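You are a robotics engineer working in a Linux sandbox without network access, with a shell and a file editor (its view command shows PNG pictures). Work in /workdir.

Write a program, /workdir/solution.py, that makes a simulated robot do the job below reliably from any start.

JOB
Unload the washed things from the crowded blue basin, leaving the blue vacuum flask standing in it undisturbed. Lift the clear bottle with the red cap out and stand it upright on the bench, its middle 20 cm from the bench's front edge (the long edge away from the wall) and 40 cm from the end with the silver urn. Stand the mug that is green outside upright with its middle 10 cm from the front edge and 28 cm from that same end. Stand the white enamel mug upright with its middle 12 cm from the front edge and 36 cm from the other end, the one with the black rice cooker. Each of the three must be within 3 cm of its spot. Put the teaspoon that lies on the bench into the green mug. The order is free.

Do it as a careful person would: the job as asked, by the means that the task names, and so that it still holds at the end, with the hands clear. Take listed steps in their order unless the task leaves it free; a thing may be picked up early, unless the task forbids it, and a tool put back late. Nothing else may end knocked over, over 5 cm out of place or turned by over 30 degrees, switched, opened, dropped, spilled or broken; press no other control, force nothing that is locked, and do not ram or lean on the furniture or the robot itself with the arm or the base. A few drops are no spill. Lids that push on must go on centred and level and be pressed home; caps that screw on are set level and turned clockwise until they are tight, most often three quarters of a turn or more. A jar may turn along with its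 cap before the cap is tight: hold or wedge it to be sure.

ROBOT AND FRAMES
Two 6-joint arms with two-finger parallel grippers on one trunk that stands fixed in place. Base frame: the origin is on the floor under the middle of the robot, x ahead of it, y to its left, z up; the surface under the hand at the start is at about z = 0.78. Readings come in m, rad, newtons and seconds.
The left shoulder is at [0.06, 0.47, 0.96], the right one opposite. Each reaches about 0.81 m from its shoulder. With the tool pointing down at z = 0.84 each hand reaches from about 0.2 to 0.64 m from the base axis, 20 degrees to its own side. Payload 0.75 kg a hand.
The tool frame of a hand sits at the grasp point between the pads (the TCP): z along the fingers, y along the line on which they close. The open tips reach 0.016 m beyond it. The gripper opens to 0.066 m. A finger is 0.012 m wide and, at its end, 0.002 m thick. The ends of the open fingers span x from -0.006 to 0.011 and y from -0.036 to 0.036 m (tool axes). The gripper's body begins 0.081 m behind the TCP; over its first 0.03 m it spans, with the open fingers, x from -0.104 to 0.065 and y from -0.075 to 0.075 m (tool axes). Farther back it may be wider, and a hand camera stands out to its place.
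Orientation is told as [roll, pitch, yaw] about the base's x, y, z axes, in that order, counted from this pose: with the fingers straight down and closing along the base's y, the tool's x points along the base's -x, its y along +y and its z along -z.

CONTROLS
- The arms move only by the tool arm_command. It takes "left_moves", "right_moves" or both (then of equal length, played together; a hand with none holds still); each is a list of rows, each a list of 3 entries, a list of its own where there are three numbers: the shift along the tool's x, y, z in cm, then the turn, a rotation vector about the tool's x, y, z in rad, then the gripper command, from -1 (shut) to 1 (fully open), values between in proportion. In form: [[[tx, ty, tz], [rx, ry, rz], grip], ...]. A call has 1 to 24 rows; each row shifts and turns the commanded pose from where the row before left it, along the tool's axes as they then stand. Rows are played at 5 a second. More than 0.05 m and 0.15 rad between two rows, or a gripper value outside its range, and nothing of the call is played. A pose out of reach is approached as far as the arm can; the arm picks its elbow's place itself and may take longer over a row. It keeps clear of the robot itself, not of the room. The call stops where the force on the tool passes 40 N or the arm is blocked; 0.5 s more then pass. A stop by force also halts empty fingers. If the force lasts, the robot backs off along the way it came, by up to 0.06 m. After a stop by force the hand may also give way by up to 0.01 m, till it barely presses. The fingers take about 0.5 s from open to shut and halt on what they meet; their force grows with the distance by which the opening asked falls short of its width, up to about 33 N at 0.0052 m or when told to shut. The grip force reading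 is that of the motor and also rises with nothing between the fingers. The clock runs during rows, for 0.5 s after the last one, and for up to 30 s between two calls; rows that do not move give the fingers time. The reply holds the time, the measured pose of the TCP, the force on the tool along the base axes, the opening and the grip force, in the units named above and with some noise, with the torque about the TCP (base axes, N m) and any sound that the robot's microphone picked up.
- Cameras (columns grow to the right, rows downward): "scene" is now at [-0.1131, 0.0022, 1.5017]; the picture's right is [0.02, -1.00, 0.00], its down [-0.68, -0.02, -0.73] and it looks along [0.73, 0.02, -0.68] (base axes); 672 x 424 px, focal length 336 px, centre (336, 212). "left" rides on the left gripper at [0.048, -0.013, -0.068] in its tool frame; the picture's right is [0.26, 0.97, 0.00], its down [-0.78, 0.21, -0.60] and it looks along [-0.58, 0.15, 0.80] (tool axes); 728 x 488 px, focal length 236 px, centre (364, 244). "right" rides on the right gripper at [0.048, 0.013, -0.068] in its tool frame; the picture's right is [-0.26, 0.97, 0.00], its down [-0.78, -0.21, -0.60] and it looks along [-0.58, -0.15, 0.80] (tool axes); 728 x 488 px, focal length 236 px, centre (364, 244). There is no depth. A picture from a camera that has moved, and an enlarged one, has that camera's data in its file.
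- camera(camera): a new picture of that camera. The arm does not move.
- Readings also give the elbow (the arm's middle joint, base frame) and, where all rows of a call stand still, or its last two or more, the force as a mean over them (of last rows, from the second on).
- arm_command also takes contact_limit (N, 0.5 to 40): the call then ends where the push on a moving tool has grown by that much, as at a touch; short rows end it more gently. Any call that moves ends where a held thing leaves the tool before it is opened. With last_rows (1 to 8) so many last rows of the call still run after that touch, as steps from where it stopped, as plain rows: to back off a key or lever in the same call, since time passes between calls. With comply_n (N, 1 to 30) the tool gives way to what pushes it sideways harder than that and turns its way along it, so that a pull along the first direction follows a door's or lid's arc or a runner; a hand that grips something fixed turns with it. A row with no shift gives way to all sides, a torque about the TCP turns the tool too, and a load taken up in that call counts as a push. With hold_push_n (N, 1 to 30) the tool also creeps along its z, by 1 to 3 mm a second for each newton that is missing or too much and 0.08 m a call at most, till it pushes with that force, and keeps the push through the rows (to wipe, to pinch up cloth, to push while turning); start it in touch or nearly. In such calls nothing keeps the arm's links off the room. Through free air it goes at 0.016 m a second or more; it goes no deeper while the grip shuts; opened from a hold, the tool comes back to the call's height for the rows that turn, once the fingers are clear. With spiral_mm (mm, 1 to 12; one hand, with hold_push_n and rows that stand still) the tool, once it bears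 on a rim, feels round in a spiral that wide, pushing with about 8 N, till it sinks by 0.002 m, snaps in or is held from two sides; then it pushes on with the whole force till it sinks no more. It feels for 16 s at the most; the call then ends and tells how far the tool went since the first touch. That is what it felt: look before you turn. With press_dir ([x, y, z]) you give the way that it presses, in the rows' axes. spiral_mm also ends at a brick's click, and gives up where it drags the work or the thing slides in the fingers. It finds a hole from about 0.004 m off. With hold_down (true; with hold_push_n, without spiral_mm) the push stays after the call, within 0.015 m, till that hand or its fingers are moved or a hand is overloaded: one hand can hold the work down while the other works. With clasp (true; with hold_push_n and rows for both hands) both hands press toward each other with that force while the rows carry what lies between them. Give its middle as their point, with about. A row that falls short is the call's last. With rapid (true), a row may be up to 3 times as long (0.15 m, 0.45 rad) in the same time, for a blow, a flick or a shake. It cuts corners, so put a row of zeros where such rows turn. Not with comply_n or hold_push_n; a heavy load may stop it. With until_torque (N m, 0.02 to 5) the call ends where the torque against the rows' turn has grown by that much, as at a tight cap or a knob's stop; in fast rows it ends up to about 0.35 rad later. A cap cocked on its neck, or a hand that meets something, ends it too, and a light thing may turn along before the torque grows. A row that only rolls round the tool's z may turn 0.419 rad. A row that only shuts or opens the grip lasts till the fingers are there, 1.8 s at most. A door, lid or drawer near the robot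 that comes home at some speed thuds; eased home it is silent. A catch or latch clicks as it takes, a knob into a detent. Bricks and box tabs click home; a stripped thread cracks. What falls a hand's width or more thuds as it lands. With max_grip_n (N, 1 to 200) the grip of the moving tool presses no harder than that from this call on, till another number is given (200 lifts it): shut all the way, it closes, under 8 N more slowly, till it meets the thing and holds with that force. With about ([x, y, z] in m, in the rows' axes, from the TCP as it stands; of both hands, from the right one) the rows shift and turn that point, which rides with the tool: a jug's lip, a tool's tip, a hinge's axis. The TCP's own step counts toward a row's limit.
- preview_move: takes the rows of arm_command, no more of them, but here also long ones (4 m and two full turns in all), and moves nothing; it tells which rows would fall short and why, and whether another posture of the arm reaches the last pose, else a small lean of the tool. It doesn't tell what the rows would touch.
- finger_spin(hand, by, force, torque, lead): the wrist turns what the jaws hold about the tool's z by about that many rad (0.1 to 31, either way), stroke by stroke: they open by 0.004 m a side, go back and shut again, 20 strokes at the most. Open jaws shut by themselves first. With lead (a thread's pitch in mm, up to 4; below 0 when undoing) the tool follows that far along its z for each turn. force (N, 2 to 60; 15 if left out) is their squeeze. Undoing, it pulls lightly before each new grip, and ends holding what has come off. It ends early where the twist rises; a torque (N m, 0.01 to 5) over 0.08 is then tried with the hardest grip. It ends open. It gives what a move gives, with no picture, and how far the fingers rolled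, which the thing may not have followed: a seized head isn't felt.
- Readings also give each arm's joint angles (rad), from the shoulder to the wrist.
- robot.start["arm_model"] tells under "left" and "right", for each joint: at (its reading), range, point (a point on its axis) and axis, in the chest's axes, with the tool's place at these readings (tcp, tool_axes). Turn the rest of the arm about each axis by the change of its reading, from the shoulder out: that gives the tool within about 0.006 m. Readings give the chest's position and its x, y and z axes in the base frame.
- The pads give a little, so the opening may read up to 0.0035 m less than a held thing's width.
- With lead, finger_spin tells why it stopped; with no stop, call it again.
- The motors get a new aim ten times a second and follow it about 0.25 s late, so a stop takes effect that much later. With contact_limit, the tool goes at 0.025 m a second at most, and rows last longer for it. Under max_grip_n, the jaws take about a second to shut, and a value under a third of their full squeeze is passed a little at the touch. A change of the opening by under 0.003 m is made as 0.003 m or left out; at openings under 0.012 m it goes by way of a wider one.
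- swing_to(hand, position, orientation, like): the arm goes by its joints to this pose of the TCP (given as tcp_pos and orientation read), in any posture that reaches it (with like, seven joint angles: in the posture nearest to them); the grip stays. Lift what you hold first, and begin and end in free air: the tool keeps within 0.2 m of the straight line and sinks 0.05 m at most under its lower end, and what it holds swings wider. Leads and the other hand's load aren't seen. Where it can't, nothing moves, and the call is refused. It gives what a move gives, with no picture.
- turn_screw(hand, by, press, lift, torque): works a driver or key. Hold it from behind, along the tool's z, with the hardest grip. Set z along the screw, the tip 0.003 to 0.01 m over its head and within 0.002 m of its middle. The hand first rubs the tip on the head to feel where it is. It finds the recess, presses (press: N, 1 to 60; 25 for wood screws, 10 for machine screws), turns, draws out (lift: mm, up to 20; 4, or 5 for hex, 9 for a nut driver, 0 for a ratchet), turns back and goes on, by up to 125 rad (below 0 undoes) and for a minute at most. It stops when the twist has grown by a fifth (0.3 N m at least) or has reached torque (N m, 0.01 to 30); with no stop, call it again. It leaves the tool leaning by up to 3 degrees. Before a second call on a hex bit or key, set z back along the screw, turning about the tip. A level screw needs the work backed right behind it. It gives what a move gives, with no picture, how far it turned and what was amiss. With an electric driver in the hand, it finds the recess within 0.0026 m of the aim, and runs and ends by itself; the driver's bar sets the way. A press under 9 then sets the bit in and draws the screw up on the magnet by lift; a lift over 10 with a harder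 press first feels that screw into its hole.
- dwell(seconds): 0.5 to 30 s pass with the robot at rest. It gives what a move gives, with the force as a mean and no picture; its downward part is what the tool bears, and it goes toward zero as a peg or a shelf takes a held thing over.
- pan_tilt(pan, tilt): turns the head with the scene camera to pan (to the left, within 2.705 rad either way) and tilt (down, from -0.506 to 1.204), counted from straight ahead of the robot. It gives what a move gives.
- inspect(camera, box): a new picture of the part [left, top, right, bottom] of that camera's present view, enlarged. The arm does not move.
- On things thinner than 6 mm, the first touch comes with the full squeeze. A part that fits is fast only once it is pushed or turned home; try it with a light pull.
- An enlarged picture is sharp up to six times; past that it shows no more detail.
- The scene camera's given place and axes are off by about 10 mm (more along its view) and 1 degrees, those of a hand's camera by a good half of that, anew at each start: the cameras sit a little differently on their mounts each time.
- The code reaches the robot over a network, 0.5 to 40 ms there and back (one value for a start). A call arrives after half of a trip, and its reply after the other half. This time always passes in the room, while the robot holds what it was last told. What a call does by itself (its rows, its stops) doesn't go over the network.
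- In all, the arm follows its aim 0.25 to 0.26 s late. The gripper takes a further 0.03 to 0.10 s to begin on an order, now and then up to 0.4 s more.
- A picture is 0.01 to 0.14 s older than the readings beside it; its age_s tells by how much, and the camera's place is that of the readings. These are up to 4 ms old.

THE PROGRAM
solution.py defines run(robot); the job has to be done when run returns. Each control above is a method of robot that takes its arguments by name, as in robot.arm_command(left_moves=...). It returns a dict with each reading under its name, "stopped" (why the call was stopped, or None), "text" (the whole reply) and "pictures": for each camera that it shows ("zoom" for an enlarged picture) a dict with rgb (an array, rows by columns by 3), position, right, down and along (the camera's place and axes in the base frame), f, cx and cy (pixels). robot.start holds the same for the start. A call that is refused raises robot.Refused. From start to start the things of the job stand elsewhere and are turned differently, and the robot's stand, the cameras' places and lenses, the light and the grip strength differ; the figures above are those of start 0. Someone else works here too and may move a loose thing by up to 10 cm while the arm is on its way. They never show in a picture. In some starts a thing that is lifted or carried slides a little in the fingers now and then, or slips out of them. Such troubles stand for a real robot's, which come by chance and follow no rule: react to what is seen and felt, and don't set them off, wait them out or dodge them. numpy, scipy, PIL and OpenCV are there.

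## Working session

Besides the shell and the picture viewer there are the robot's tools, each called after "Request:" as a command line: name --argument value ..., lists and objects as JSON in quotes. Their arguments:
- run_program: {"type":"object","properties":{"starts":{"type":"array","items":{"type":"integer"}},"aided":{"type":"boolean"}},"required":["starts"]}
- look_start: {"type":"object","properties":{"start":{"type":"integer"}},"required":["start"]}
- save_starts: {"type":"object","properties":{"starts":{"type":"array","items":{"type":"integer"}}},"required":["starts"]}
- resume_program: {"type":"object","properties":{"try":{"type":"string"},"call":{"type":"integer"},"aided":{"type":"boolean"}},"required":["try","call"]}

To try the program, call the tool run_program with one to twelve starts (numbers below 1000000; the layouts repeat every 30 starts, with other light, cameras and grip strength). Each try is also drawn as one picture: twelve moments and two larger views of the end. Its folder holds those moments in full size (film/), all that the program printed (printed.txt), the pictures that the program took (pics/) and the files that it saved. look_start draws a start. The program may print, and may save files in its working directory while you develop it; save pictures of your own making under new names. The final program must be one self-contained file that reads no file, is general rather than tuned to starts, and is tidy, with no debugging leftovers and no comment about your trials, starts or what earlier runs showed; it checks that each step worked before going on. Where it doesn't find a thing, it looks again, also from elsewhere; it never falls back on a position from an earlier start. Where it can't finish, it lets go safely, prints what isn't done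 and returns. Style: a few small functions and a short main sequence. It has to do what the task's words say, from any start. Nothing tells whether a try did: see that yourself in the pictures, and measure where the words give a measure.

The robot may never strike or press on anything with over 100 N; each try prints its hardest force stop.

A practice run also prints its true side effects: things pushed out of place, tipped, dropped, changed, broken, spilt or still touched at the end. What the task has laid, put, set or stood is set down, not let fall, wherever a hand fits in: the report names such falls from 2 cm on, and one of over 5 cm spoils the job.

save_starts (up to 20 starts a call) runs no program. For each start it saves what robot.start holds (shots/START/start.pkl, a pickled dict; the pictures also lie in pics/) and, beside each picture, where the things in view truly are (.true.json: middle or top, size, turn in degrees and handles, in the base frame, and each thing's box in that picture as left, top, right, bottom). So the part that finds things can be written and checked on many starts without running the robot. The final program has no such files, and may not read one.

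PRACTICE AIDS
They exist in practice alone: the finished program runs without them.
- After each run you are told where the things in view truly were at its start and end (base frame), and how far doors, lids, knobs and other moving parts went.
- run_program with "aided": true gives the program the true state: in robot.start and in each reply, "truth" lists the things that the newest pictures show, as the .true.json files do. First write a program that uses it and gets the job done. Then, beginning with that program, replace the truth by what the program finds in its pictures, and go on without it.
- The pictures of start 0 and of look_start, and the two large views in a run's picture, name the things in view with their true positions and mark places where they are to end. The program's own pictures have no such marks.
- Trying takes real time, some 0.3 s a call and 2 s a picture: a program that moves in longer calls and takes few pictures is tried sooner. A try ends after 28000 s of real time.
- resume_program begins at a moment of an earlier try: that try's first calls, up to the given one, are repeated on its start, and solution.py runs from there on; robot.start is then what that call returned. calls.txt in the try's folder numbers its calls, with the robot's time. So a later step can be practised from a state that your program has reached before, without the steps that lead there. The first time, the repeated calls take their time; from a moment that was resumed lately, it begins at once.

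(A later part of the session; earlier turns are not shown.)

```bash
cd /workdir && cat > dev/summ2.py <<'E'
import pickle,json,numpy as np,glob,sys
for s in range(40):
    d=pickle.load(open(f'shots/{s}/start.pkl','rb'))
    th={}
    for c in ['scene','left','right']:
        for t in json.load(open(f'shots/{s}/pics/000_{c}.true.json'))['things']: th[t['name']]=t
    b=th.get('tea bench')
    print(s, 'basin',th['basin']['centre'][:2],th['basin']['yaw'],'spoon',th['teaspoon']['centre'][:2],th['teaspoon']['yaw'], np.round(np.subtract(th['teaspoon']['centre'],th['basin']['centre'])[:2],3), 'urn',th.get('urn',{}).get('centre'), b and {k:v for k,v in b.items() if k not in('box','name')})
    if 'lid' in th: print(th['lid'])
E
python3 dev/summ2.py
cat > dev/mont.py <<'E'
import sys,cv2,numpy as np
def mont(files,out,cols=3,scale=1.0):
    ims=[cv2.imread(f) if isinstance(f,str) else f for f in files]
    h=max(i.shape[0] for i in ims);w=max(i.shape[1] for i in ims)
    rows=(len(ims)+cols-1)//cols
    M=np.zeros((rows*h,cols*w,3),np.uint8)
    for k,i in enumerate(ims):
        M[k//cols*h:k//cols*h+i.shape[0],k%cols*w:k%cols*w+i.shape[1]]=i
    if scale!=1: M=cv2.resize(M,None,fx=scale,fy=scale,interpolation=cv2.INTER_AREA)
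    cv2.imwrite(out,M)
if __name__=='__main__':
    mont(sys.argv[4:],sys.argv[1],int(sys.argv[2]),float(sys.argv[3]))
E
python3 dev/mont.py /tmp/m.png 3 0.9 $(for i in 1 2 3 4 5 6 7 8 9; do echo shots/$i/pics/000_scene.png; done)
```

```text
0 basin [0.42, -0.023] -90.0 spoon [0.261, 0.243] -95.0 [-0.159  0.266] urn [0.651, 0.45, 0.975] None
1 basin [0.394, -0.05] -90.0 spoon [0.291, 0.172] -11.0 [-0.103  0.222] urn [0.651, 0.4, 0.975] {'top': [0.535, -0.05, 0.78], 'size': [1.28, 0.6], 'yaw': -90.0}
2 basin [0.493, -0.1] -90.0 spoon [0.383, 0.14] 180.0 [-0.11  0.24] urn None {'top': [0.635, -0.1, 0.78], 'size': [1.28, 0.6], 'yaw': -90.0}
3 basin [0.52, -0.089] -90.0 spoon [0.388, 0.135] -167.0 [-0.132  0.224] urn None {'top': [0.635, -0.05, 0.78], 'size': [1.28, 0.6], 'yaw': -90.0}
4 basin [0.441, 0.0] -90.0 spoon [0.327, 0.219] 179.0 [-0.114  0.219] urn None {'top': [0.585, 0.0, 0.78], 'size': [1.28, 0.6], 'yaw': -90.0}
5 basin [0.47, -0.026] -90.0 spoon [0.36, 0.214] 180.0 [-0.11  0.24] urn None {'top': [0.585, -0.05, 0.78], 'size': [1.28, 0.6], 'yaw': -90.0}
6 basin [0.47, -0.075] -90.0 spoon [0.336, 0.188] -168.0 [-0.134  0.263] urn None {'top': [0.585, -0.05, 0.78], 'size': [1.28, 0.6], 'yaw': -90.0}
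7 basin [0.47, -0.076] -90.0 spoon [0.475, 0.134] 180.0 [0.005 0.21 ] urn None {'top': [0.585, -0.05, 0.78], 'size': [1.28, 0.6], 'yaw': -90.0}
8 basin [0.52, -0.021] -90.0 spoon [0.354, 0.287] -99.0 [-0.166  0.308] urn None {'top': [0.635, -0.05, 0.78], 'size': [1.28, 0.6], 'yaw': -90.0}
9 basin [0.52, 0.022] -90.0 spoon [0.41, 0.262] -180.0 [-0.11  0.24] urn None {'top': [0.635, 0.0, 0.78], 'size': [1.28, 0.6], 'yaw': -90.0}
10 basin [0.52, -0.038] -90.0 spoon [0.418, 0.177] -177.0 [-0.102  0.215] urn None {'top': [0.635, 0.0, 0.78], 'size': [1.28, 0.6], 'yaw': -90.0}
11 basin [0.45, -0.1] -90.0 spoon [0.356, 0.15] 31.0 [-0.094  0.25 ] urn None {'top': [0.585, -0.1, 0.78], 'size': [1.28, 0.6], 'yaw': -90.0}
12 basin [0.449, -0.05] -90.0 spoon [0.339, 0.19] 180.0 [-0.11  0.24] urn None {'top': [0.585, -0.05, 0.78], 'size': [1.28, 0.6], 'yaw': -90.0}
13 basin [0.47, -0.074] -90.0 spoon [0.328, 0.157] -17.0 [-0.142  0.231] urn None {'top': [0.585, -0.1, 0.78], 'size': [1.28, 0.6], 'yaw': -90.0}
14 basin [0.45, -0.05] -90.0 spoon [0.345, 0.207] -7.0 [-0.105  0.257] urn None {'top': [0.585, -0.05, 0.78], 'size': [1.28, 0.6], 'yaw': -90.0}
15 basin [0.47, -0.139] -90.0 spoon [0.346, 0.116] -21.0 [-0.124  0.255] urn None None
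{'name': 'lid', 'centre': [0.765, -0.269, 0.887], 'size': [0.082, 0.082, 0.018], 'yaw': -90.0, 'tilt': 0, 'foot_top_z': [0.878, 0.896]}
16 basin [0.52, -0.08] -90.0 spoon [0.349, 0.211] -87.0 [-0.171  0.291] urn None {'top': [0.635, -0.1, 0.78], 'size': [1.28, 0.6], 'yaw': -90.0}
17 basin [0.52, -0.025] -90.0 spoon [0.381, 0.242] -43.0 [-0.139  0.267] urn None {'top': [0.635, 0.0, 0.78], 'size': [1.28, 0.6], 'yaw': -90.0}
18 basin [0.47, -0.031] -90.0 spoon [0.336, 0.249] 156.0 [-0.134  0.28 ] urn None {'top': [0.585, 0.0, 0.78], 'size': [1.28, 0.6], 'yaw': -90.0}
19 basin [0.47, -0.022] -90.0 spoon [0.363, 0.24] -12.0 [-0.107  0.262] urn None {'top': [0.585, 0.0, 0.78], 'size': [1.28, 0.6], 'yaw': -90.0}
20 basin [0.47, -0.085] -90.0 spoon [0.332, 0.183] -131.0 [-0.138  0.268] urn None {'top': [0.585, -0.05, 0.78], 'size': [1.28, 0.6], 'yaw': -90.0}
21 basin [0.47, -0.08] -90.0 spoon [0.354, 0.177] 146.0 [-0.116  0.257] urn None {'top': [0.585, -0.05, 0.78], 'size': [1.28, 0.6], 'yaw': -90.0}
22 basin [0.47, 0.025] -90.0 spoon [0.36, 0.265] 180.0 [-0.11  0.24] urn None {'top': [0.585, 0.0, 0.78], 'size': [1.28, 0.6], 'yaw': -90.0}
23 basin [0.52, -0.026] -90.0 spoon [0.412, 0.246] 172.0 [-0.108  0.272] urn None {'top': [0.635, 0.0, 0.78], 'size': [1.28, 0.6], 'yaw': -90.0}
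24 basin [0.47, -0.091] -90.0 spoon [0.297, 0.21] -77.0 [-0.173  0.301] urn None None
25 basin [0.441, 0.0] -90.0 spoon [0.346, 0.278] -6.0 [-0.095  0.278] urn [0.701, 0.45, 0.975] {'top': [0.585, 0.0, 0.78], 'size': [1.28, 0.6], 'yaw': -90.0}
26 basin [0.384, -0.1] -90.0 spoon [0.316, 0.129] 179.0 [-0.068  0.229] urn None {'top': [0.535, -0.1, 0.78], 'size': [1.28, 0.6], 'yaw': -90.0}
27 basin [0.52, -0.088] -90.0 spoon [0.39, 0.189] 43.0 [-0.13   0.277] urn None {'top': [0.635, -0.05, 0.78], 'size': [1.28, 0.6], 'yaw': -90.0}
28 basin [0.47, -0.023] -90.0 spoon [0.36, 0.198] -6.0 [-0.11   0.221] urn None {'top': [0.585, -0.05, 0.78], 'size': [1.28, 0.6], 'yaw': -90.0}
29 basin [0.396, 0.0] -90.0 spoon [0.292, 0.239] -6.0 [-0.104  0.239] urn None {'top': [0.535, 0.0, 0.78], 'size': [1.28, 0.6], 'yaw': -90.0}
30 basin [0.42, -0.023] -90.0 spoon [0.261, 0.243] -95.0 [-0.159  0.266] urn [0.651, 0.45, 0.975] None
31 basin [0.394, -0.05] -90.0 spoon [0.291, 0.172] -10.0 [-0.103  0.222] urn [0.65, 0.4, 0.975] {'top': [0.535, -0.05, 0.78], 'size': [1.28, 0.6], 'yaw': -90.0}
32 basin [0.493, -0.1] -90.0 spoon [0.383, 0.14] 180.0 [-0.11  0.24] urn None {'top': [0.635, -0.1, 0.78], 'size': [1.28, 0.6], 'yaw': -90.0}
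33 basin [0.52, -0.089] -90.0 spoon [0.388, 0.135] -167.0 [-0.132  0.224] urn None {'top': [0.635, -0.05, 0.78], 'size': [1.28, 0.6], 'yaw': -90.0}
34 basin [0.441, 0.0] -90.0 spoon [0.327, 0.219] 179.0 [-0.114  0.219] urn None {'top': [0.585, 0.0, 0.78], 'size': [1.28, 0.6], 'yaw': -90.0}
35 basin [0.47, -0.026] -90.0 spoon [0.36, 0.214] 180.0 [-0.11  0.24] urn None {'top': [0.585, -0.05, 0.78], 'size': [1.28, 0.6], 'yaw': -90.0}
36 basin [0.47, -0.075] -90.0 spoon [0.336, 0.188] -168.0 [-0.134  0.263] urn None {'top': [0.585, -0.05, 0.78], 'size': [1.28, 0.6], 'yaw': -90.0}
37 basin [0.47, -0.076] -90.0 spoon [0.475, 0.134] 180.0 [0.005 0.21 ] urn None {'top': [0.585, -0.05, 0.78], 'size': [1.28, 0.6], 'yaw': -90.0}
38 basin [0.52, -0.021] -90.0 spoon [0.354, 0.287] -99.0 [-0.166  0.308] urn None {'top': [0.635, -0.05, 0.78], 'size': [1.28, 0.6], 'yaw': -90.0}
39 basin [0.52, 0.022] -90.0 spoon [0.41, 0.262] -180.0 [-0.11  0.24] urn None {'top': [0.635, 0.0, 0.78], 'size': [1.28, 0.6], 'yaw': -90.0}
```

View /tmp/m.png

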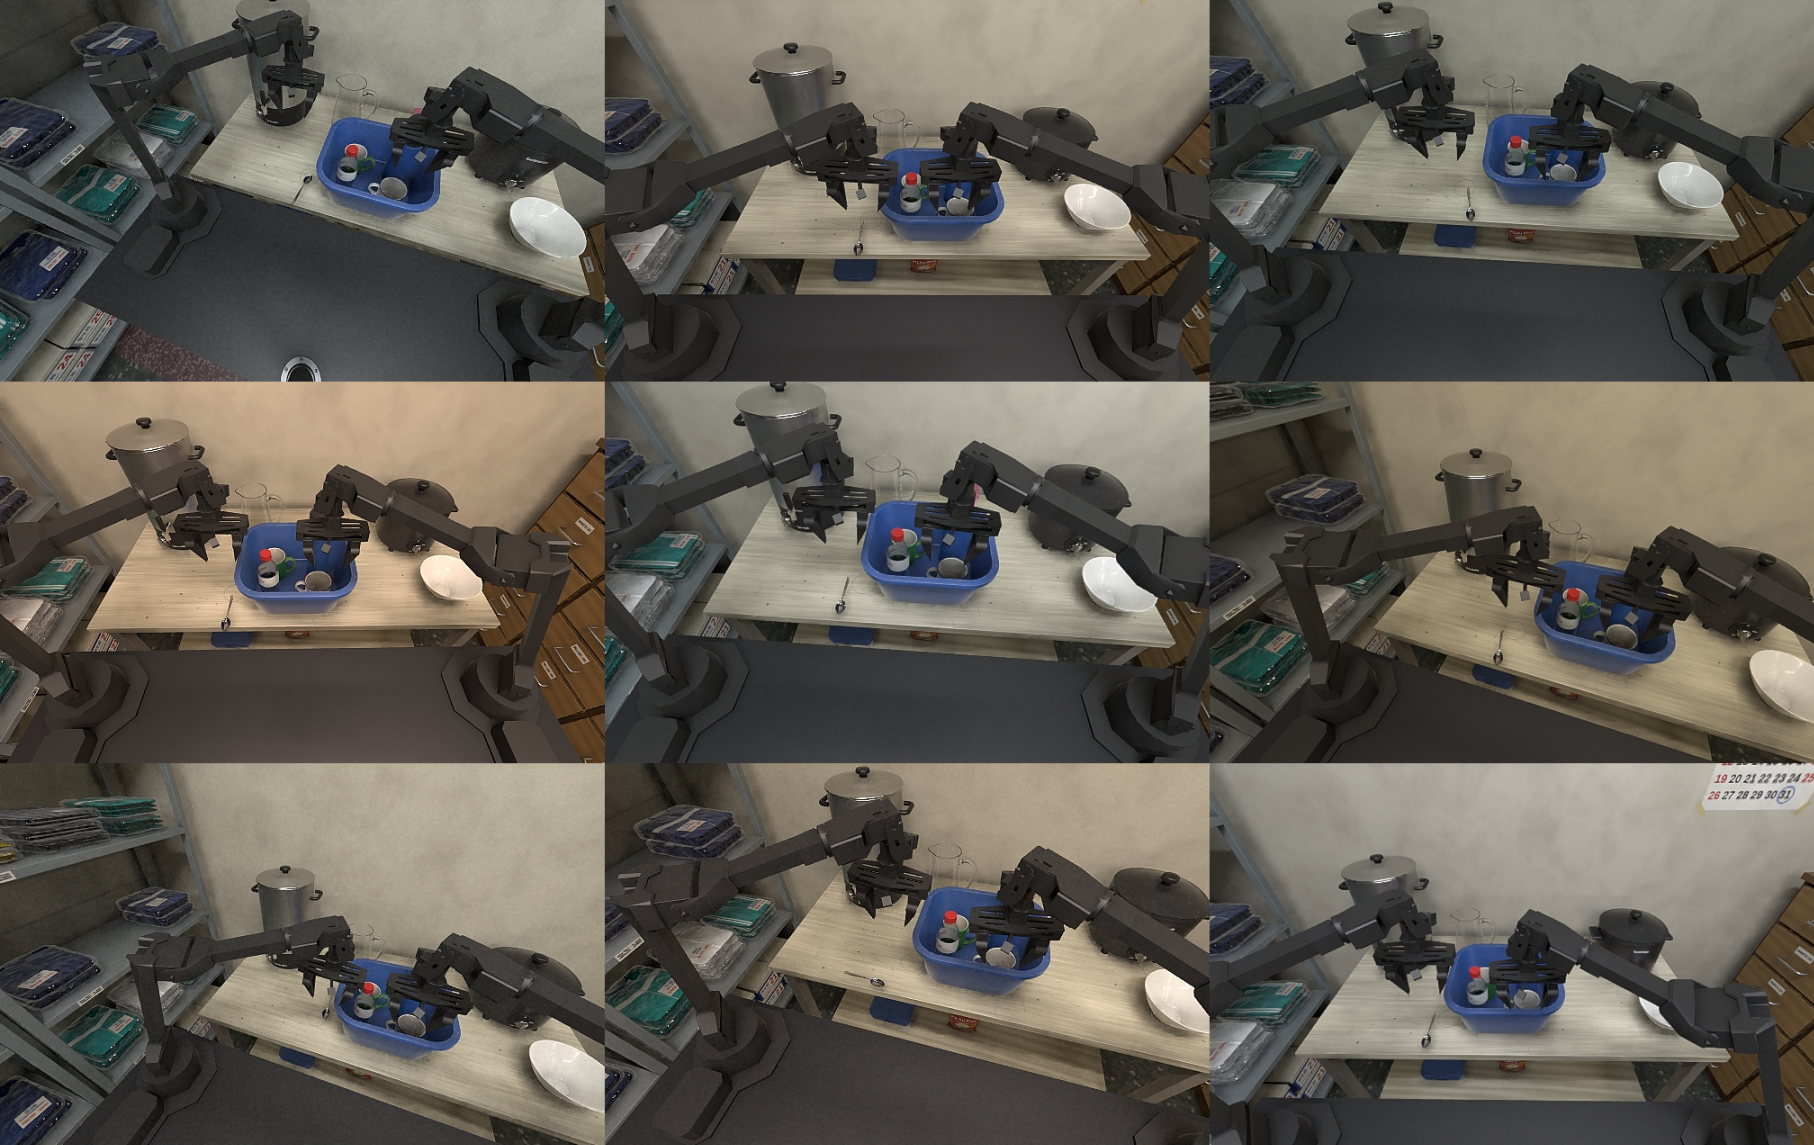

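```bash
cd /workdir && cat > solution.py <<'E'
import numpy as np, cv2, pickle
from scipy.spatial.transform import Rotation as Rot
R0=np.diag([-1.,1,-1])
def show(tag,r,h):
    print(tag,r['t'],r[h+'_tcp_pos'],r[h+'_orientation'],'F',r[h+'_wrist_force'],'op',r[h+'_opening'],r[h+'_finger_force'],r['stopped'],list(r['pictures']) if 'pictures' in r else None)
def run(robot):
    r=robot.start
    show('start',r,'left')
    r=robot.arm_command(left_moves=[[[0,0,-4],[0,0,0],1]]*2,right_moves=[[[0,0,-4],[0,0,0],1]]*2)
    print(r['text']); print(list(r.keys()))
    show('up',r,'left')
    for i in range(3):
        r=robot.arm_command(left_moves=[[[0,0,0],[0,0,0],1]]); show('zero',r,'left')
    for i in range(4):
        r=robot.arm_command(left_moves=[[[0,0.2,0],[0,0,0],1]]); show('y2mm',r,'left')
    for i in range(4):
        r=robot.arm_command(left_moves=[[[0,0,0.2],[0,0,0],1]]); show('z2mm',r,'left')
    r=robot.swing_to(hand='right',position=[0.30,-0.45,1.15],orientation=[0,0,0]); show('swing',r,'right'); print(r['text'])
    r=robot.swing_to(hand='left',position=[0.30,0.45,1.15],orientation=[0,0,0]); show('swing',r,'left')
    r=robot.pan_tilt(pan=0,tilt=0.85); show('pt',r,'left'); print(r['text'])
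    r=robot.camera(camera='scene'); print(r['text'], r.keys())
    r=robot.inspect(camera='scene',box=[260,140,460,280]); print(r['text'],r.keys(),{k:v for k,v in r['pictures']['zoom'].items() if k!='rgb'},r['pictures']['zoom']['rgb'].shape)
    r=robot.inspect(camera='scene',box=[190,250,302,320])
    print(robot.preview_move(left_moves=[[[0,-45,0],[0,0,0],1]])['text'])
    r=robot.pan_tilt(pan=0,tilt=0.5)
    for yaw in [0,-0.8,-1.57,-2.4,-3.1]:
        r=robot.swing_to(hand='left',position=[0.35,0.05,1.15],orientation=[0,0,yaw]); show('swing',r,'left'); print(r['left_joint angles'])
        r=robot.inspect(camera='scene',box=[130,60,480,330])
    r=robot.swing_to(hand='left',position=[0.35,-0.05,1.25],orientation=[0,-1.57,-1.57]); show('swing',r,'left'); print(r['left_joint angles'])
    r=robot.inspect(camera='scene',box=[130,60,480,330])
    r=robot.arm_command(left_moves=[[[0,0,0],[0,0,0],-1]]); show('shut',r,'left')
    r=robot.inspect(camera='scene',box=[130,60,480,330])
    r=robot.camera(camera='left')
E
```

```text
(no output)
```

Request:
run_program --starts '[0]' --aided true

```text
start 0: the program crashed; ended at 15 s after 21 calls; force stops 0; side effects: none; picture: runs/003_start0/film.png
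truly, at the start (base frame, m): water bottle middle [0.365, 0.062, 0.889], turned 180.0 degrees; mug middle [0.465, 0.034, 0.831], turned -90.0 degrees; enamel mug middle [0.37, -0.078, 0.824], turned 90.0 degrees; teaspoon middle [0.261, 0.243, 0.787], turned -95.0 degrees; vacuum flask middle [0.475, -0.098, 0.91], turned 180.0 degrees; flask cup middle [0.475, -0.098, 1.016], turned 180.0 degrees; basin middle [0.42, -0.023, 0.855], turned -90.0 degrees; urn tap lever middle [0.52, 0.45, 0.953], turned to 0.0 degrees (shut 0.0, open 60.0); water jug middle [0.685, 0.107, 0.885], turned -90.0 degrees; urn lid middle [0.676, 0.45, 1.187], turned -90.0 degrees; urn heat dial middle [0.567, 0.51, 0.831], turned to 180.0 degrees (shut 180.0, open 0.0); urn middle [0.651, 0.45, 0.975], turned -90.0 degrees
truly, at the end (base frame, m): water bottle middle [0.365, 0.062, 0.889], turned 180.0 degrees; mug middle [0.465, 0.034, 0.831], turned -90.0 degrees; enamel mug middle [0.37, -0.078, 0.824], turned 90.0 degrees; teaspoon middle [0.261, 0.243, 0.787], turned -95.0 degrees; vacuum flask middle [0.475, -0.098, 0.91], turned 180.0 degrees; urn tap lever middle [0.52, 0.45, 0.953], turned to 0.0 degrees (shut 0.0, open 60.0); noodle bowl middle [0.355, -0.5, 0.822], turned 180.0 degrees; urn lid middle [0.676, 0.45, 1.187], turned -90.0 degrees; rice cooker heat dial middle [0.518, -0.45, 0.832], turned to 210.0 degrees (shut 210.0, open 0.0); rice cooker lid middle [0.648, -0.45, 0.995], turned -90.0 degrees; flask cup middle [0.475, -0.098, 1.016], turned 180.0 degrees; urn heat dial middle [0.567, 0.51, 0.831], turned to 180.0 degrees (shut 180.0, open 0.0)
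truly, parts that move: urn tap lever turns from 0 (shut) to 60 (open) degrees: 0 at the start, 0 to 0 on the way, 0 at the end; urn heat dial turns from 180 (shut) to 0 (open) degrees: 180 at the start, 180 to 180 on the way, 180 at the end; rice cooker heat dial turns from 210 (shut) to 0 (open) degrees: 210 at the start, 210 to 210 on the way, 210 at the end
ight_joint angles: [0.089, -0.323, 0.0, 1.62, -0.002, 1.869, 0.087]
right_elbow: [0.021, -0.473, 1.2631]
chest position: [0.0001, -0.0001, 0.9599]
chest axes: [[1.0, -0.0001, 0.0], [0.0001, 1.0, 0.0], [0.0, 0.0, 1.0]]
head pan, tilt: [0.023, 0.75]
swing 12.5 [0.3042, 0.4489, 1.1455] [0.004, 0.023, 0.0] F [8.9, -2.5, 8.8] op 0.066 0.0 None []
pt 13.6 [0.3038, 0.4497, 1.1452] [0.004, 0.023, 0.0] F [9.8, -2.0, 8.4] op 0.066 0.1 None []
t: 13.6
left_tcp_pos: [0.3038, 0.4497, 1.1452]
left_orientation: [0.004, 0.023, 0.0]
left_wrist_force: [9.8, -2.0, 8.4]
left_ft_torque: [0.09, 0.25, 0.06]
left_opening: 0.066
left_finger_force: 0.1
left_joint angles: [0.086, -0.325, 0.0, 1.62, -0.002, 1.871, 0.084]
left_elbow: [0.0209, 0.4731, 1.263]
right_tcp_pos: [0.3036, -0.4495, 1.1444]
right_orientation: [-0.004, 0.023, -0.002]
right_wrist_force: [10.4, 1.3, 9.8]
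right_ft_torque: [-0.05, 0.35, -0.05]
right_opening: 0.066
right_finger_force: 0.0
right_joint angles: [0.086, -0.326, 0.0, 1.625, -0.002, 1.868, 0.086]
right_elbow: [0.0199, -0.473, 1.2631]
chest position: [0.0001, -0.0001, 0.9599]
chest axes: [[1.0, 0.0, 0.0], [0.0, 1.0, 0.0], [0.0, 0.0, 1.0]]
head pan, tilt: [0.0, 0.848]
taken dict_keys(['stopped', 'text', 'taken', 'truth', 'pictures'])
3.03 times; it has an f, cx and cy of its own dict_keys(['stopped', 'text', '3.03 times; it has an f, cx and cy of its own', 'truth', 'pictures']) {'position': array([-0.1188,  0.    ,  1.4927]), 'right': array([ 4.e-04, -1.e+00,  0.e+00]), 'down': array([-7.503e-01, -3.000e-04, -6.611e-01]), 'along': array([ 6.611e-01,  3.000e-04, -7.503e-01]), 'f': 1018.5, 'cx': 263.3, 'cy': 218.1, 'age_s': 0.028} (424, 672, 3)
left hand would fall short: row 1 (row 1: joint 5 at its end (1 is at the shoulder); short by 0.073 m and 0.0 rad; no clear posture reaches the last pose from here)
Traceback (most recent call last):
  File "solution.py", line 27, in run
    r=robot.swing_to(hand='left',position=[0.35,0.05,1.15],orientation=[0,0,yaw]); show('swing',r,'left'); print(r['left_joint angles'])
Refused: it found no way there; nothing moved
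```

```bash
cd /workdir && ls runs/003_start0 runs/003_start0/pics; grep -v '^\(left_\|right_\|chest\|head\)' runs/003_start0/printed.txt | cut -c1-300; cat runs/003_start0/calls.txt | cut -c1-200
```

```text
runs/003_start0:
calls.txt
film
film.png
pics
printed.txt
solution.py

runs/003_start0/pics:
000_left.json
000_left.png
000_right.json
000_right.png
000_scene.json
000_scene.png
018_scene.json
018_scene.png
019_zoom.json
019_zoom.png
020_zoom.json
020_zoom.png
start 0.0 [0.3536, 0.2239, 1.066] [0.007, 0.009, -0.002] F [0.7, -0.9, 0.1] op 0.066 0.1 None ['scene', 'right', 'left']
t: 1.1
left joints allow a turn about the tool's z of: [3.665, -2.269]
right joints allow a turn about the tool's z of: [1.92, -4.014]
['stopped', 'text', 't', 'left_tcp_pos', 'left_orientation', 'left_wrist_force', 'left_ft_torque', 'left_opening', 'left_finger_force', 'left_joint angles', 'left_elbow', 'right_tcp_pos', 'right_orientation', 'right_wrist_force', 'right_ft_torque', 'right_opening', 'right_finger_force', 'right_joint
up 1.1 [0.3534, 0.2253, 1.1487] [0.005, 0.002, 0.0] F [-11.0, 9.7, -10.8] op 0.066 0.1 None []
zero 1.8 [0.3536, 0.2251, 1.1494] [0.003, 0.002, 0.0] F [-10.8, 11.1, -12.3] op 0.066 0.0 None []
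zero 2.5 [0.3536, 0.2251, 1.1494] [0.003, 0.002, 0.0] F [-10.4, 10.7, -13.1] op 0.066 0.0 None []
zero 3.2 [0.3536, 0.2251, 1.1494] [0.003, 0.002, 0.0] F [-12.4, 10.4, -12.9] op 0.066 0.2 None []
y2mm 4.0 [0.3536, 0.2251, 1.1494] [0.003, 0.002, 0.0] F [1.8, -1.9, 4.0] op 0.066 0.0 None []
y2mm 4.7 [0.3539, 0.2262, 1.149] [0.005, 0.004, 0.0] F [4.7, -4.4, 7.5] op 0.066 0.0 None []
y2mm 5.4 [0.3551, 0.2281, 1.1471] [0.009, 0.007, 0.0] F [7.0, -6.0, 8.1] op 0.066 0.0 None []
y2mm 6.2 [0.3549, 0.2291, 1.1442] [0.014, 0.014, 0.0] F [9.9, -9.1, 9.3] op 0.066 0.0 None []
z2mm 6.9 [0.3553, 0.2288, 1.1419] [0.016, 0.016, 0.0] F [10.8, -9.4, 9.7] op 0.066 0.1 None []
z2mm 7.6 [0.3563, 0.2291, 1.1382] [0.017, 0.017, 0.0] F [12.1, -10.9, 9.4] op 0.066 0.0 None []
z2mm 8.4 [0.3566, 0.2287, 1.135] [0.019, 0.019, 0.0] F [12.8, -11.1, 9.4] op 0.066 0.0 None []
z2mm 9.2 [0.3566, 0.2288, 1.1327] [0.021, 0.021, 0.0] F [13.2, -12.2, 10.3] op 0.066 0.0 None []
swing 11.1 [0.304, -0.4485, 1.1452] [-0.004, 0.023, 0.0] F [10.3, 2.8, 8.8] op 0.066 0.1 None []
t: 11.1
swing 12.5 [0.3042, 0.4489, 1.1455] [0.004, 0.023, 0.0] F [8.9, -2.5, 8.8] op 0.066 0.0 None []
pt 13.6 [0.3038, 0.4497, 1.1452] [0.004, 0.023, 0.0] F [9.8, -2.0, 8.4] op 0.066 0.1 None []
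t: 13.6
taken dict_keys(['stopped', 'text', 'taken', 'truth', 'pictures'])
3.03 times; it has an f, cx and cy of its own dict_keys(['stopped', 'text', '3.03 times; it has an f, cx and cy of its own', 'truth', 'pictures']) {'position': array([-0.1188,  0.    ,  1.4927]), 'right': array([ 4.e-04, -1.e+00,  0.e+00]), 'down': array([-7.503e-01, -3.000e-04, -6.611e-01]), 'along
left hand would fall short: row 1 (row 1: joint 5 at its end (1 is at the shoulder); short by 0.073 m and 0.0 rad; no clear posture reaches the last pose from here)
Traceback (most recent call last):
  File "solution.py", line 27, in run
    r=robot.swing_to(hand='left',position=[0.35,0.05,1.15],orientation=[0,0,yaw]); show('swing',r,'left'); print(r['left_joint angles'])
Refused: it found no way there; nothing moved
1 1.1 s arm_command
2 1.8 s arm_command
3 2.5 s arm_command
4 3.2 s arm_command
5 4.0 s arm_command
6 4.7 s arm_command
7 5.4 s arm_command
8 6.2 s arm_command
9 6.9 s arm_command
10 7.6 s arm_command
11 8.4 s arm_command
12 9.2 s arm_command
13 11.1 s swing_to
14 12.5 s swing_to
15 13.6 s pan_tilt
16 13.6 s camera
17 13.7 s inspect
18 13.7 s inspect
19 13.7 s preview_move
20 15.0 s pan_tilt
```

View /workdir/runs/003_start0/film.png

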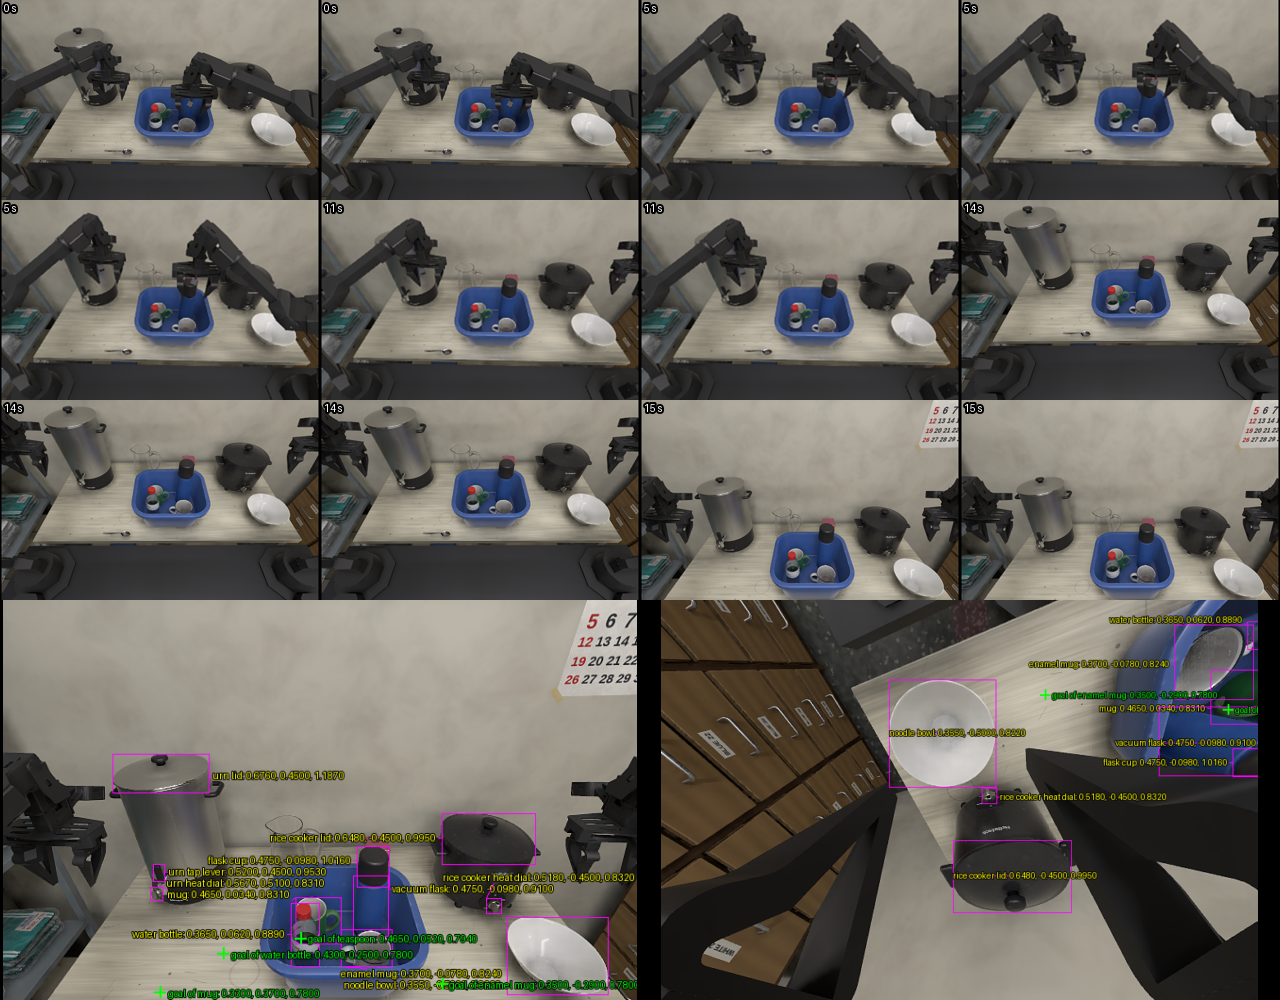

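```bash
cd /workdir && python3 dev/mont.py /tmp/m.png 2 1 runs/003_start0/pics/018_scene.png runs/003_start0/pics/019_zoom.png runs/003_start0/pics/020_zoom.png
```

```text
(no output)
```

View /tmp/m.png

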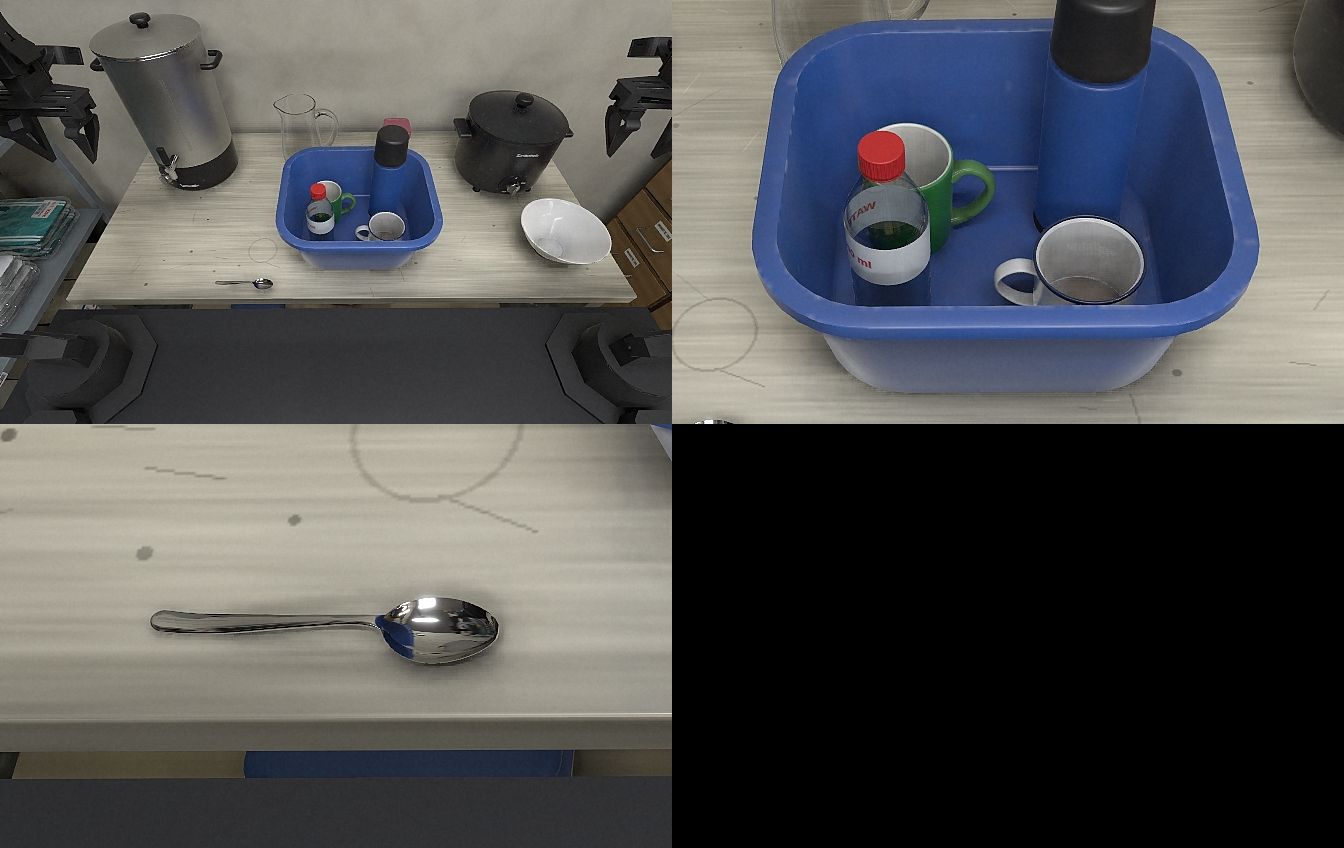

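```bash
cd /workdir
cat > solution.py <<'E'
import numpy as np, cv2, pickle
from scipy.spatial.transform import Rotation as Rot
R0=np.diag([-1.,1,-1])
def show(tag,r,h):
    print(tag,r['t'],r[h+'_tcp_pos'],r[h+'_orientation'],'F',r[h+'_wrist_force'],'op',r[h+'_opening'],r[h+'_finger_force'],r['stopped'],r[h+'_joint angles'])
def eul(R): return list(Rot.from_matrix(R@R0).as_euler('xyz'))
def run(robot):
    r=robot.start
    r=robot.arm_command(left_moves=[[[0,0,-4],[0,0,0],1]]*2,right_moves=[[[0,0,-4],[0,0,0],1]]*2)
    show('up',r,'left')
    for i in range(6):
        r=robot.arm_command(left_moves=[[[0,0.5,0],[0,0,0],1]]); show('y+5',r,'left')
        r=robot.arm_command(left_moves=[[[0,-0.5,0],[0,0,0],1]]); show('y-5',r,'left')
    r=robot.dwell(seconds=3); show('dwell',r,'left')
    for i in range(3):
        r=robot.arm_command(left_moves=[[[0,3,0],[0,0,0],1]]); show('y+30',r,'left')
        r=robot.arm_command(left_moves=[[[0,-3,0],[0,0,0],1]]); show('y-30',r,'left')
    for i in range(2):
        r=robot.arm_command(left_moves=[[[0,0,1],[0,0,0],1]]*4); show('z+40',r,'left')
        r=robot.arm_command(left_moves=[[[0,0,-1],[0,0,0],1]]*4); show('z-40',r,'left')
    r=robot.swing_to(hand='right',position=[0.30,-0.45,1.15],orientation=[0,0,0])
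    r=robot.pan_tilt(pan=0.1,tilt=0.4)
    log=[]
    z=np.array([0.3,-1,0.]);z/=np.linalg.norm(z);x=np.array([0,0,-1.]);R=np.stack([x,np.cross(z,x),z],1)
    R=R@Rot.from_rotvec([0,0,-0.4]).as_matrix()
    r=robot.swing_to(hand='left',position=[0.33,-0.05,1.33],orientation=eul(R)); show('swing',r,'left')
    for k,(n,g) in enumerate([(0,1),(0,-1),(4,1),(4,1),(-12,1),(2,1)]):
        r=robot.arm_command(left_moves=[[[0,0,0],[0,0,np.sign(n)*np.pi/8],g]]*max(abs(n),1)); show('roll',r,'left')
        p=robot.inspect(camera='scene',box=[186,117,486,307])['pictures']['zoom']
        q=robot.camera(camera='left')['pictures']['left'] if k<2 else None
        log.append((r,p,q))
    pickle.dump(log,open('grip.pkl','wb'))
E
```

```text
(no output)
```

Request:
run_program --starts '[0]' --aided true

```text
start 0: the program ran to its end; ended at 37 s after 41 calls; force stops 0; side effects: none; picture: runs/004_start0/film.png
truly, at the start (base frame, m): water bottle middle [0.365, 0.062, 0.889], turned 180.0 degrees; mug middle [0.465, 0.034, 0.831], turned -90.0 degrees; enamel mug middle [0.37, -0.078, 0.824], turned 90.0 degrees; teaspoon middle [0.261, 0.243, 0.787], turned -95.0 degrees; vacuum flask middle [0.475, -0.098, 0.91], turned 180.0 degrees; flask cup middle [0.475, -0.098, 1.016], turned 180.0 degrees; basin middle [0.42, -0.023, 0.855], turned -90.0 degrees; urn tap lever middle [0.52, 0.45, 0.953], turned to 0.0 degrees (shut 0.0, open 60.0); water jug middle [0.685, 0.107, 0.885], turned -90.0 degrees; urn lid middle [0.676, 0.45, 1.187], turned -90.0 degrees; urn heat dial middle [0.567, 0.51, 0.831], turned to 180.0 degrees (shut 180.0, open 0.0); urn middle [0.651, 0.45, 0.975], turned -90.0 degrees
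truly, at the end (base frame, m): water bottle middle [0.365, 0.062, 0.889], turned 180.0 degrees; mug middle [0.465, 0.034, 0.831], turned -90.0 degrees; enamel mug middle [0.37, -0.078, 0.824], turned 90.0 degrees; vacuum flask middle [0.475, -0.098, 0.91], turned 180.0 degrees; noodle bowl middle [0.355, -0.5, 0.822], turned 180.0 degrees; flask cup middle [0.475, -0.098, 1.016], turned 180.0 degrees; rice cooker heat dial middle [0.518, -0.45, 0.832], turned to 210.0 degrees (shut 210.0, open 0.0); rice cooker lid middle [0.648, -0.45, 0.995], turned -90.0 degrees
truly, parts that move: urn tap lever turns from 0 (shut) to 60 (open) degrees: 0 at the start, 0 to 0 on the way, 0 at the end; urn heat dial turns from 180 (shut) to 0 (open) degrees: 180 at the start, 180 to 180 on the way, 180 at the end; rice cooker heat dial turns from 210 (shut) to 0 (open) degrees: 210 at the start, 210 to 210 on the way, 210 at the end
, 0.138, 0.0, 1.101, -0.002, 1.913, 0.693]
y+30 14.1 [0.3568, 0.2503, 1.1411] [0.019, 0.021, 0.0] F [13.4, -11.3, 9.8] op 0.066 0.0 None [0.639, 0.096, 0.0, 1.178, -0.002, 1.895, 0.637]
y-30 14.8 [0.3531, 0.2271, 1.1472] [0.005, 0.002, 0.002] F [-10.5, 9.8, -11.1] op 0.066 0.0 None [0.693, 0.131, 0.0, 1.11, -0.002, 1.906, 0.693]
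y+30 15.5 [0.3562, 0.249, 1.1404] [0.019, 0.021, 0.0] F [12.6, -9.8, 10.1] op 0.066 0.2 None [0.642, 0.096, 0.0, 1.18, -0.002, 1.894, 0.641]
y-30 16.3 [0.3528, 0.2268, 1.1478] [0.005, 0.002, 0.002] F [-10.7, 9.1, -11.8] op 0.066 0.1 None [0.695, 0.129, 0.0, 1.108, -0.002, 1.908, 0.695]
y+30 17.0 [0.3566, 0.249, 1.1403] [0.019, 0.021, 0.0] F [13.0, -9.8, 10.2] op 0.066 0.1 None [0.641, 0.098, 0.0, 1.178, -0.002, 1.894, 0.639]
y-30 17.7 [0.3529, 0.2269, 1.1478] [0.006, 0.002, 0.002] F [-10.7, 9.8, -11.8] op 0.066 0.0 None [0.693, 0.131, 0.0, 1.107, -0.002, 1.909, 0.693]
z+40 19.1 [0.3569, 0.2216, 1.1003] [0.021, 0.021, 0.0] F [14.0, -10.8, 8.5] op 0.066 0.1 None [0.698, 0.127, 0.0, 1.276, -0.002, 1.768, 0.696]
z-40 20.4 [0.3524, 0.2256, 1.1479] [0.005, 0.002, 0.0] F [-11.4, 9.6, -12.4] op 0.066 0.1 None [0.698, 0.131, 0.0, 1.107, -0.002, 1.908, 0.696]
z+40 21.7 [0.3566, 0.2217, 1.1004] [0.021, 0.021, 0.0] F [13.6, -11.3, 7.9] op 0.066 0.0 None [0.698, 0.126, 0.0, 1.278, -0.002, 1.768, 0.696]
z-40 23.0 [0.3525, 0.2254, 1.1478] [0.005, 0.002, 0.0] F [-11.3, 9.5, -12.1] op 0.066 0.1 None [0.698, 0.133, 0.0, 1.105, -0.002, 1.908, 0.696]
swing 28.6 [0.3322, -0.0511, 1.3242] [-1.524, -1.169, 0.244] F [-0.3, 1.7, 3.4] op 0.066 0.0 None [0.991, 0.154, 0.0, 1.145, 0.805, 0.408, -0.367]
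roll 29.4 [0.3322, -0.0511, 1.3247] [-1.529, -1.171, 0.251] F [0.6, 1.9, 3.9] op 0.066 0.1 None [0.993, 0.154, 0.0, 1.145, 0.806, 0.407, -0.37]
roll 30.8 [0.3324, -0.0513, 1.3254] [-1.541, -1.168, 0.264] F [-0.8, 4.1, -0.2] op 0.0 25.1 None [0.993, 0.154, 0.0, 1.145, 0.813, 0.401, -0.374]
roll 32.2 [0.333, -0.0517, 1.3232] [1.555, -0.417, -2.841] F [-1.6, 4.8, -0.9] op 0.0658 0.1 None [0.995, 0.154, 0.0, 1.15, 0.806, 0.394, -1.925]
roll 33.5 [0.3324, -0.0526, 1.322] [1.538, 0.738, -2.866] F [-9.0, 12.0, -7.6] op 0.0658 0.1 None [0.998, 0.155, 0.0, 1.145, 0.768, 0.4, -3.044]
roll 36.5 [0.3315, -0.0531, 1.3225] [-1.532, 0.785, 0.326] F [-10.0, 11.0, -8.4] op 0.0658 0.0 None [1.002, 0.155, 0.0, 1.141, 0.752, 0.401, 1.639]
roll 37.4 [0.331, -0.0533, 1.3232] [-1.546, 0.023, 0.297] F [-3.8, 5.9, -1.7] op 0.0658 0.1 None [1.002, 0.157, 0.0, 1.14, 0.764, 0.403, 0.862]
```

```bash
cd /workdir && head -15 runs/004_start0/printed.txt; ls runs/004_start0 runs/004_start0/pics; python3 dev/mont.py /tmp/m.png 3 0.9 runs/004_start0/pics/*zoom.png runs/004_start0/pics/0[1-9]*left.png
```

```text
up 1.1 [0.3534, 0.2253, 1.1487] [0.005, 0.002, 0.0] F [-11.0, 9.7, -10.8] op 0.066 0.1 None [0.696, 0.136, 0.0, 1.098, -0.002, 1.913, 0.696]
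y+5 1.8 [0.3544, 0.2268, 1.1482] [0.007, 0.004, 0.0] F [5.0, -5.3, 8.6] op 0.066 0.0 None [0.691, 0.138, 0.0, 1.096, -0.002, 1.916, 0.691]
y-5 2.5 [0.3541, 0.2264, 1.1484] [0.007, 0.004, 0.0] F [-9.8, 10.6, -10.9] op 0.066 0.1 None [0.693, 0.138, 0.0, 1.096, -0.002, 1.916, 0.693]
y+5 3.2 [0.354, 0.2266, 1.1477] [0.009, 0.006, 0.0] F [5.0, -6.9, 8.2] op 0.066 0.1 None [0.693, 0.138, 0.0, 1.098, -0.002, 1.916, 0.691]
y-5 4.0 [0.3535, 0.2263, 1.1466] [0.011, 0.008, 0.0] F [-7.7, 8.5, -9.8] op 0.066 0.1 None [0.695, 0.138, 0.0, 1.101, -0.002, 1.915, 0.693]
y+5 4.7 [0.3544, 0.2271, 1.1465] [0.009, 0.007, 0.0] F [7.0, -6.2, 8.7] op 0.066 0.1 None [0.691, 0.138, 0.0, 1.103, -0.002, 1.913, 0.691]
y-5 5.4 [0.3542, 0.2262, 1.148] [0.007, 0.004, 0.0] F [-10.1, 10.2, -12.2] op 0.066 0.1 None [0.693, 0.138, 0.0, 1.098, -0.002, 1.913, 0.693]
y+5 6.2 [0.3545, 0.2268, 1.1472] [0.007, 0.005, 0.0] F [5.9, -5.5, 8.2] op 0.066 0.0 None [0.691, 0.138, 0.0, 1.1, -0.002, 1.913, 0.691]
y-5 6.9 [0.3535, 0.2257, 1.1473] [0.007, 0.005, 0.0] F [-9.8, 9.0, -10.6] op 0.066 0.0 None [0.695, 0.138, 0.0, 1.1, -0.002, 1.913, 0.695]
y+5 7.6 [0.354, 0.2268, 1.1466] [0.01, 0.007, 0.0] F [7.0, -7.3, 8.8] op 0.066 0.0 None [0.693, 0.138, 0.0, 1.103, -0.002, 1.913, 0.691]
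y-5 8.4 [0.3538, 0.2254, 1.1483] [0.005, 0.002, 0.0] F [-10.8, 10.2, -12.1] op 0.066 0.1 None [0.696, 0.138, 0.0, 1.096, -0.002, 1.913, 0.695]
y+5 9.1 [0.3541, 0.2264, 1.1461] [0.01, 0.009, 0.0] F [5.9, -6.9, 8.9] op 0.066 0.0 None [0.693, 0.138, 0.0, 1.105, -0.002, 1.913, 0.691]
y-5 9.8 [0.3539, 0.2259, 1.1466] [0.009, 0.007, 0.0] F [-9.3, 10.0, -11.1] op 0.066 0.1 None [0.695, 0.138, 0.0, 1.101, -0.002, 1.913, 0.693]
dwell 13.3 [0.3539, 0.2258, 1.1467] [0.008, 0.005, 0.0] F [-9.7, 9.4, -10.6] op 0.066 0.1 None [0.695, 0.138, 0.0, 1.101, -0.002, 1.913, 0.693]
y+30 14.1 [0.3568, 0.2503, 1.1411] [0.019, 0.021, 0.0] F [13.4, -11.3, 9.8] op 0.066 0.0 None [0.639, 0.096, 0.0, 1.178, -0.002, 1.895, 0.637]
runs/004_start0:
calls.txt
film
film.png
grip.pkl
pics
printed.txt
solution.py

runs/004_start0/pics:
000_left.json
000_left.png
000_right.json
000_right.png
000_scene.json
000_scene.png
033_zoom.json
033_zoom.png
034_left.json
034_left.png
037_zoom.json
037_zoom.png
038_left.json
038_left.png
040_zoom.json
040_zoom.png
042_zoom.json
042_zoom.png
045_zoom.json
045_zoom.png
047_zoom.json
047_zoom.png
```

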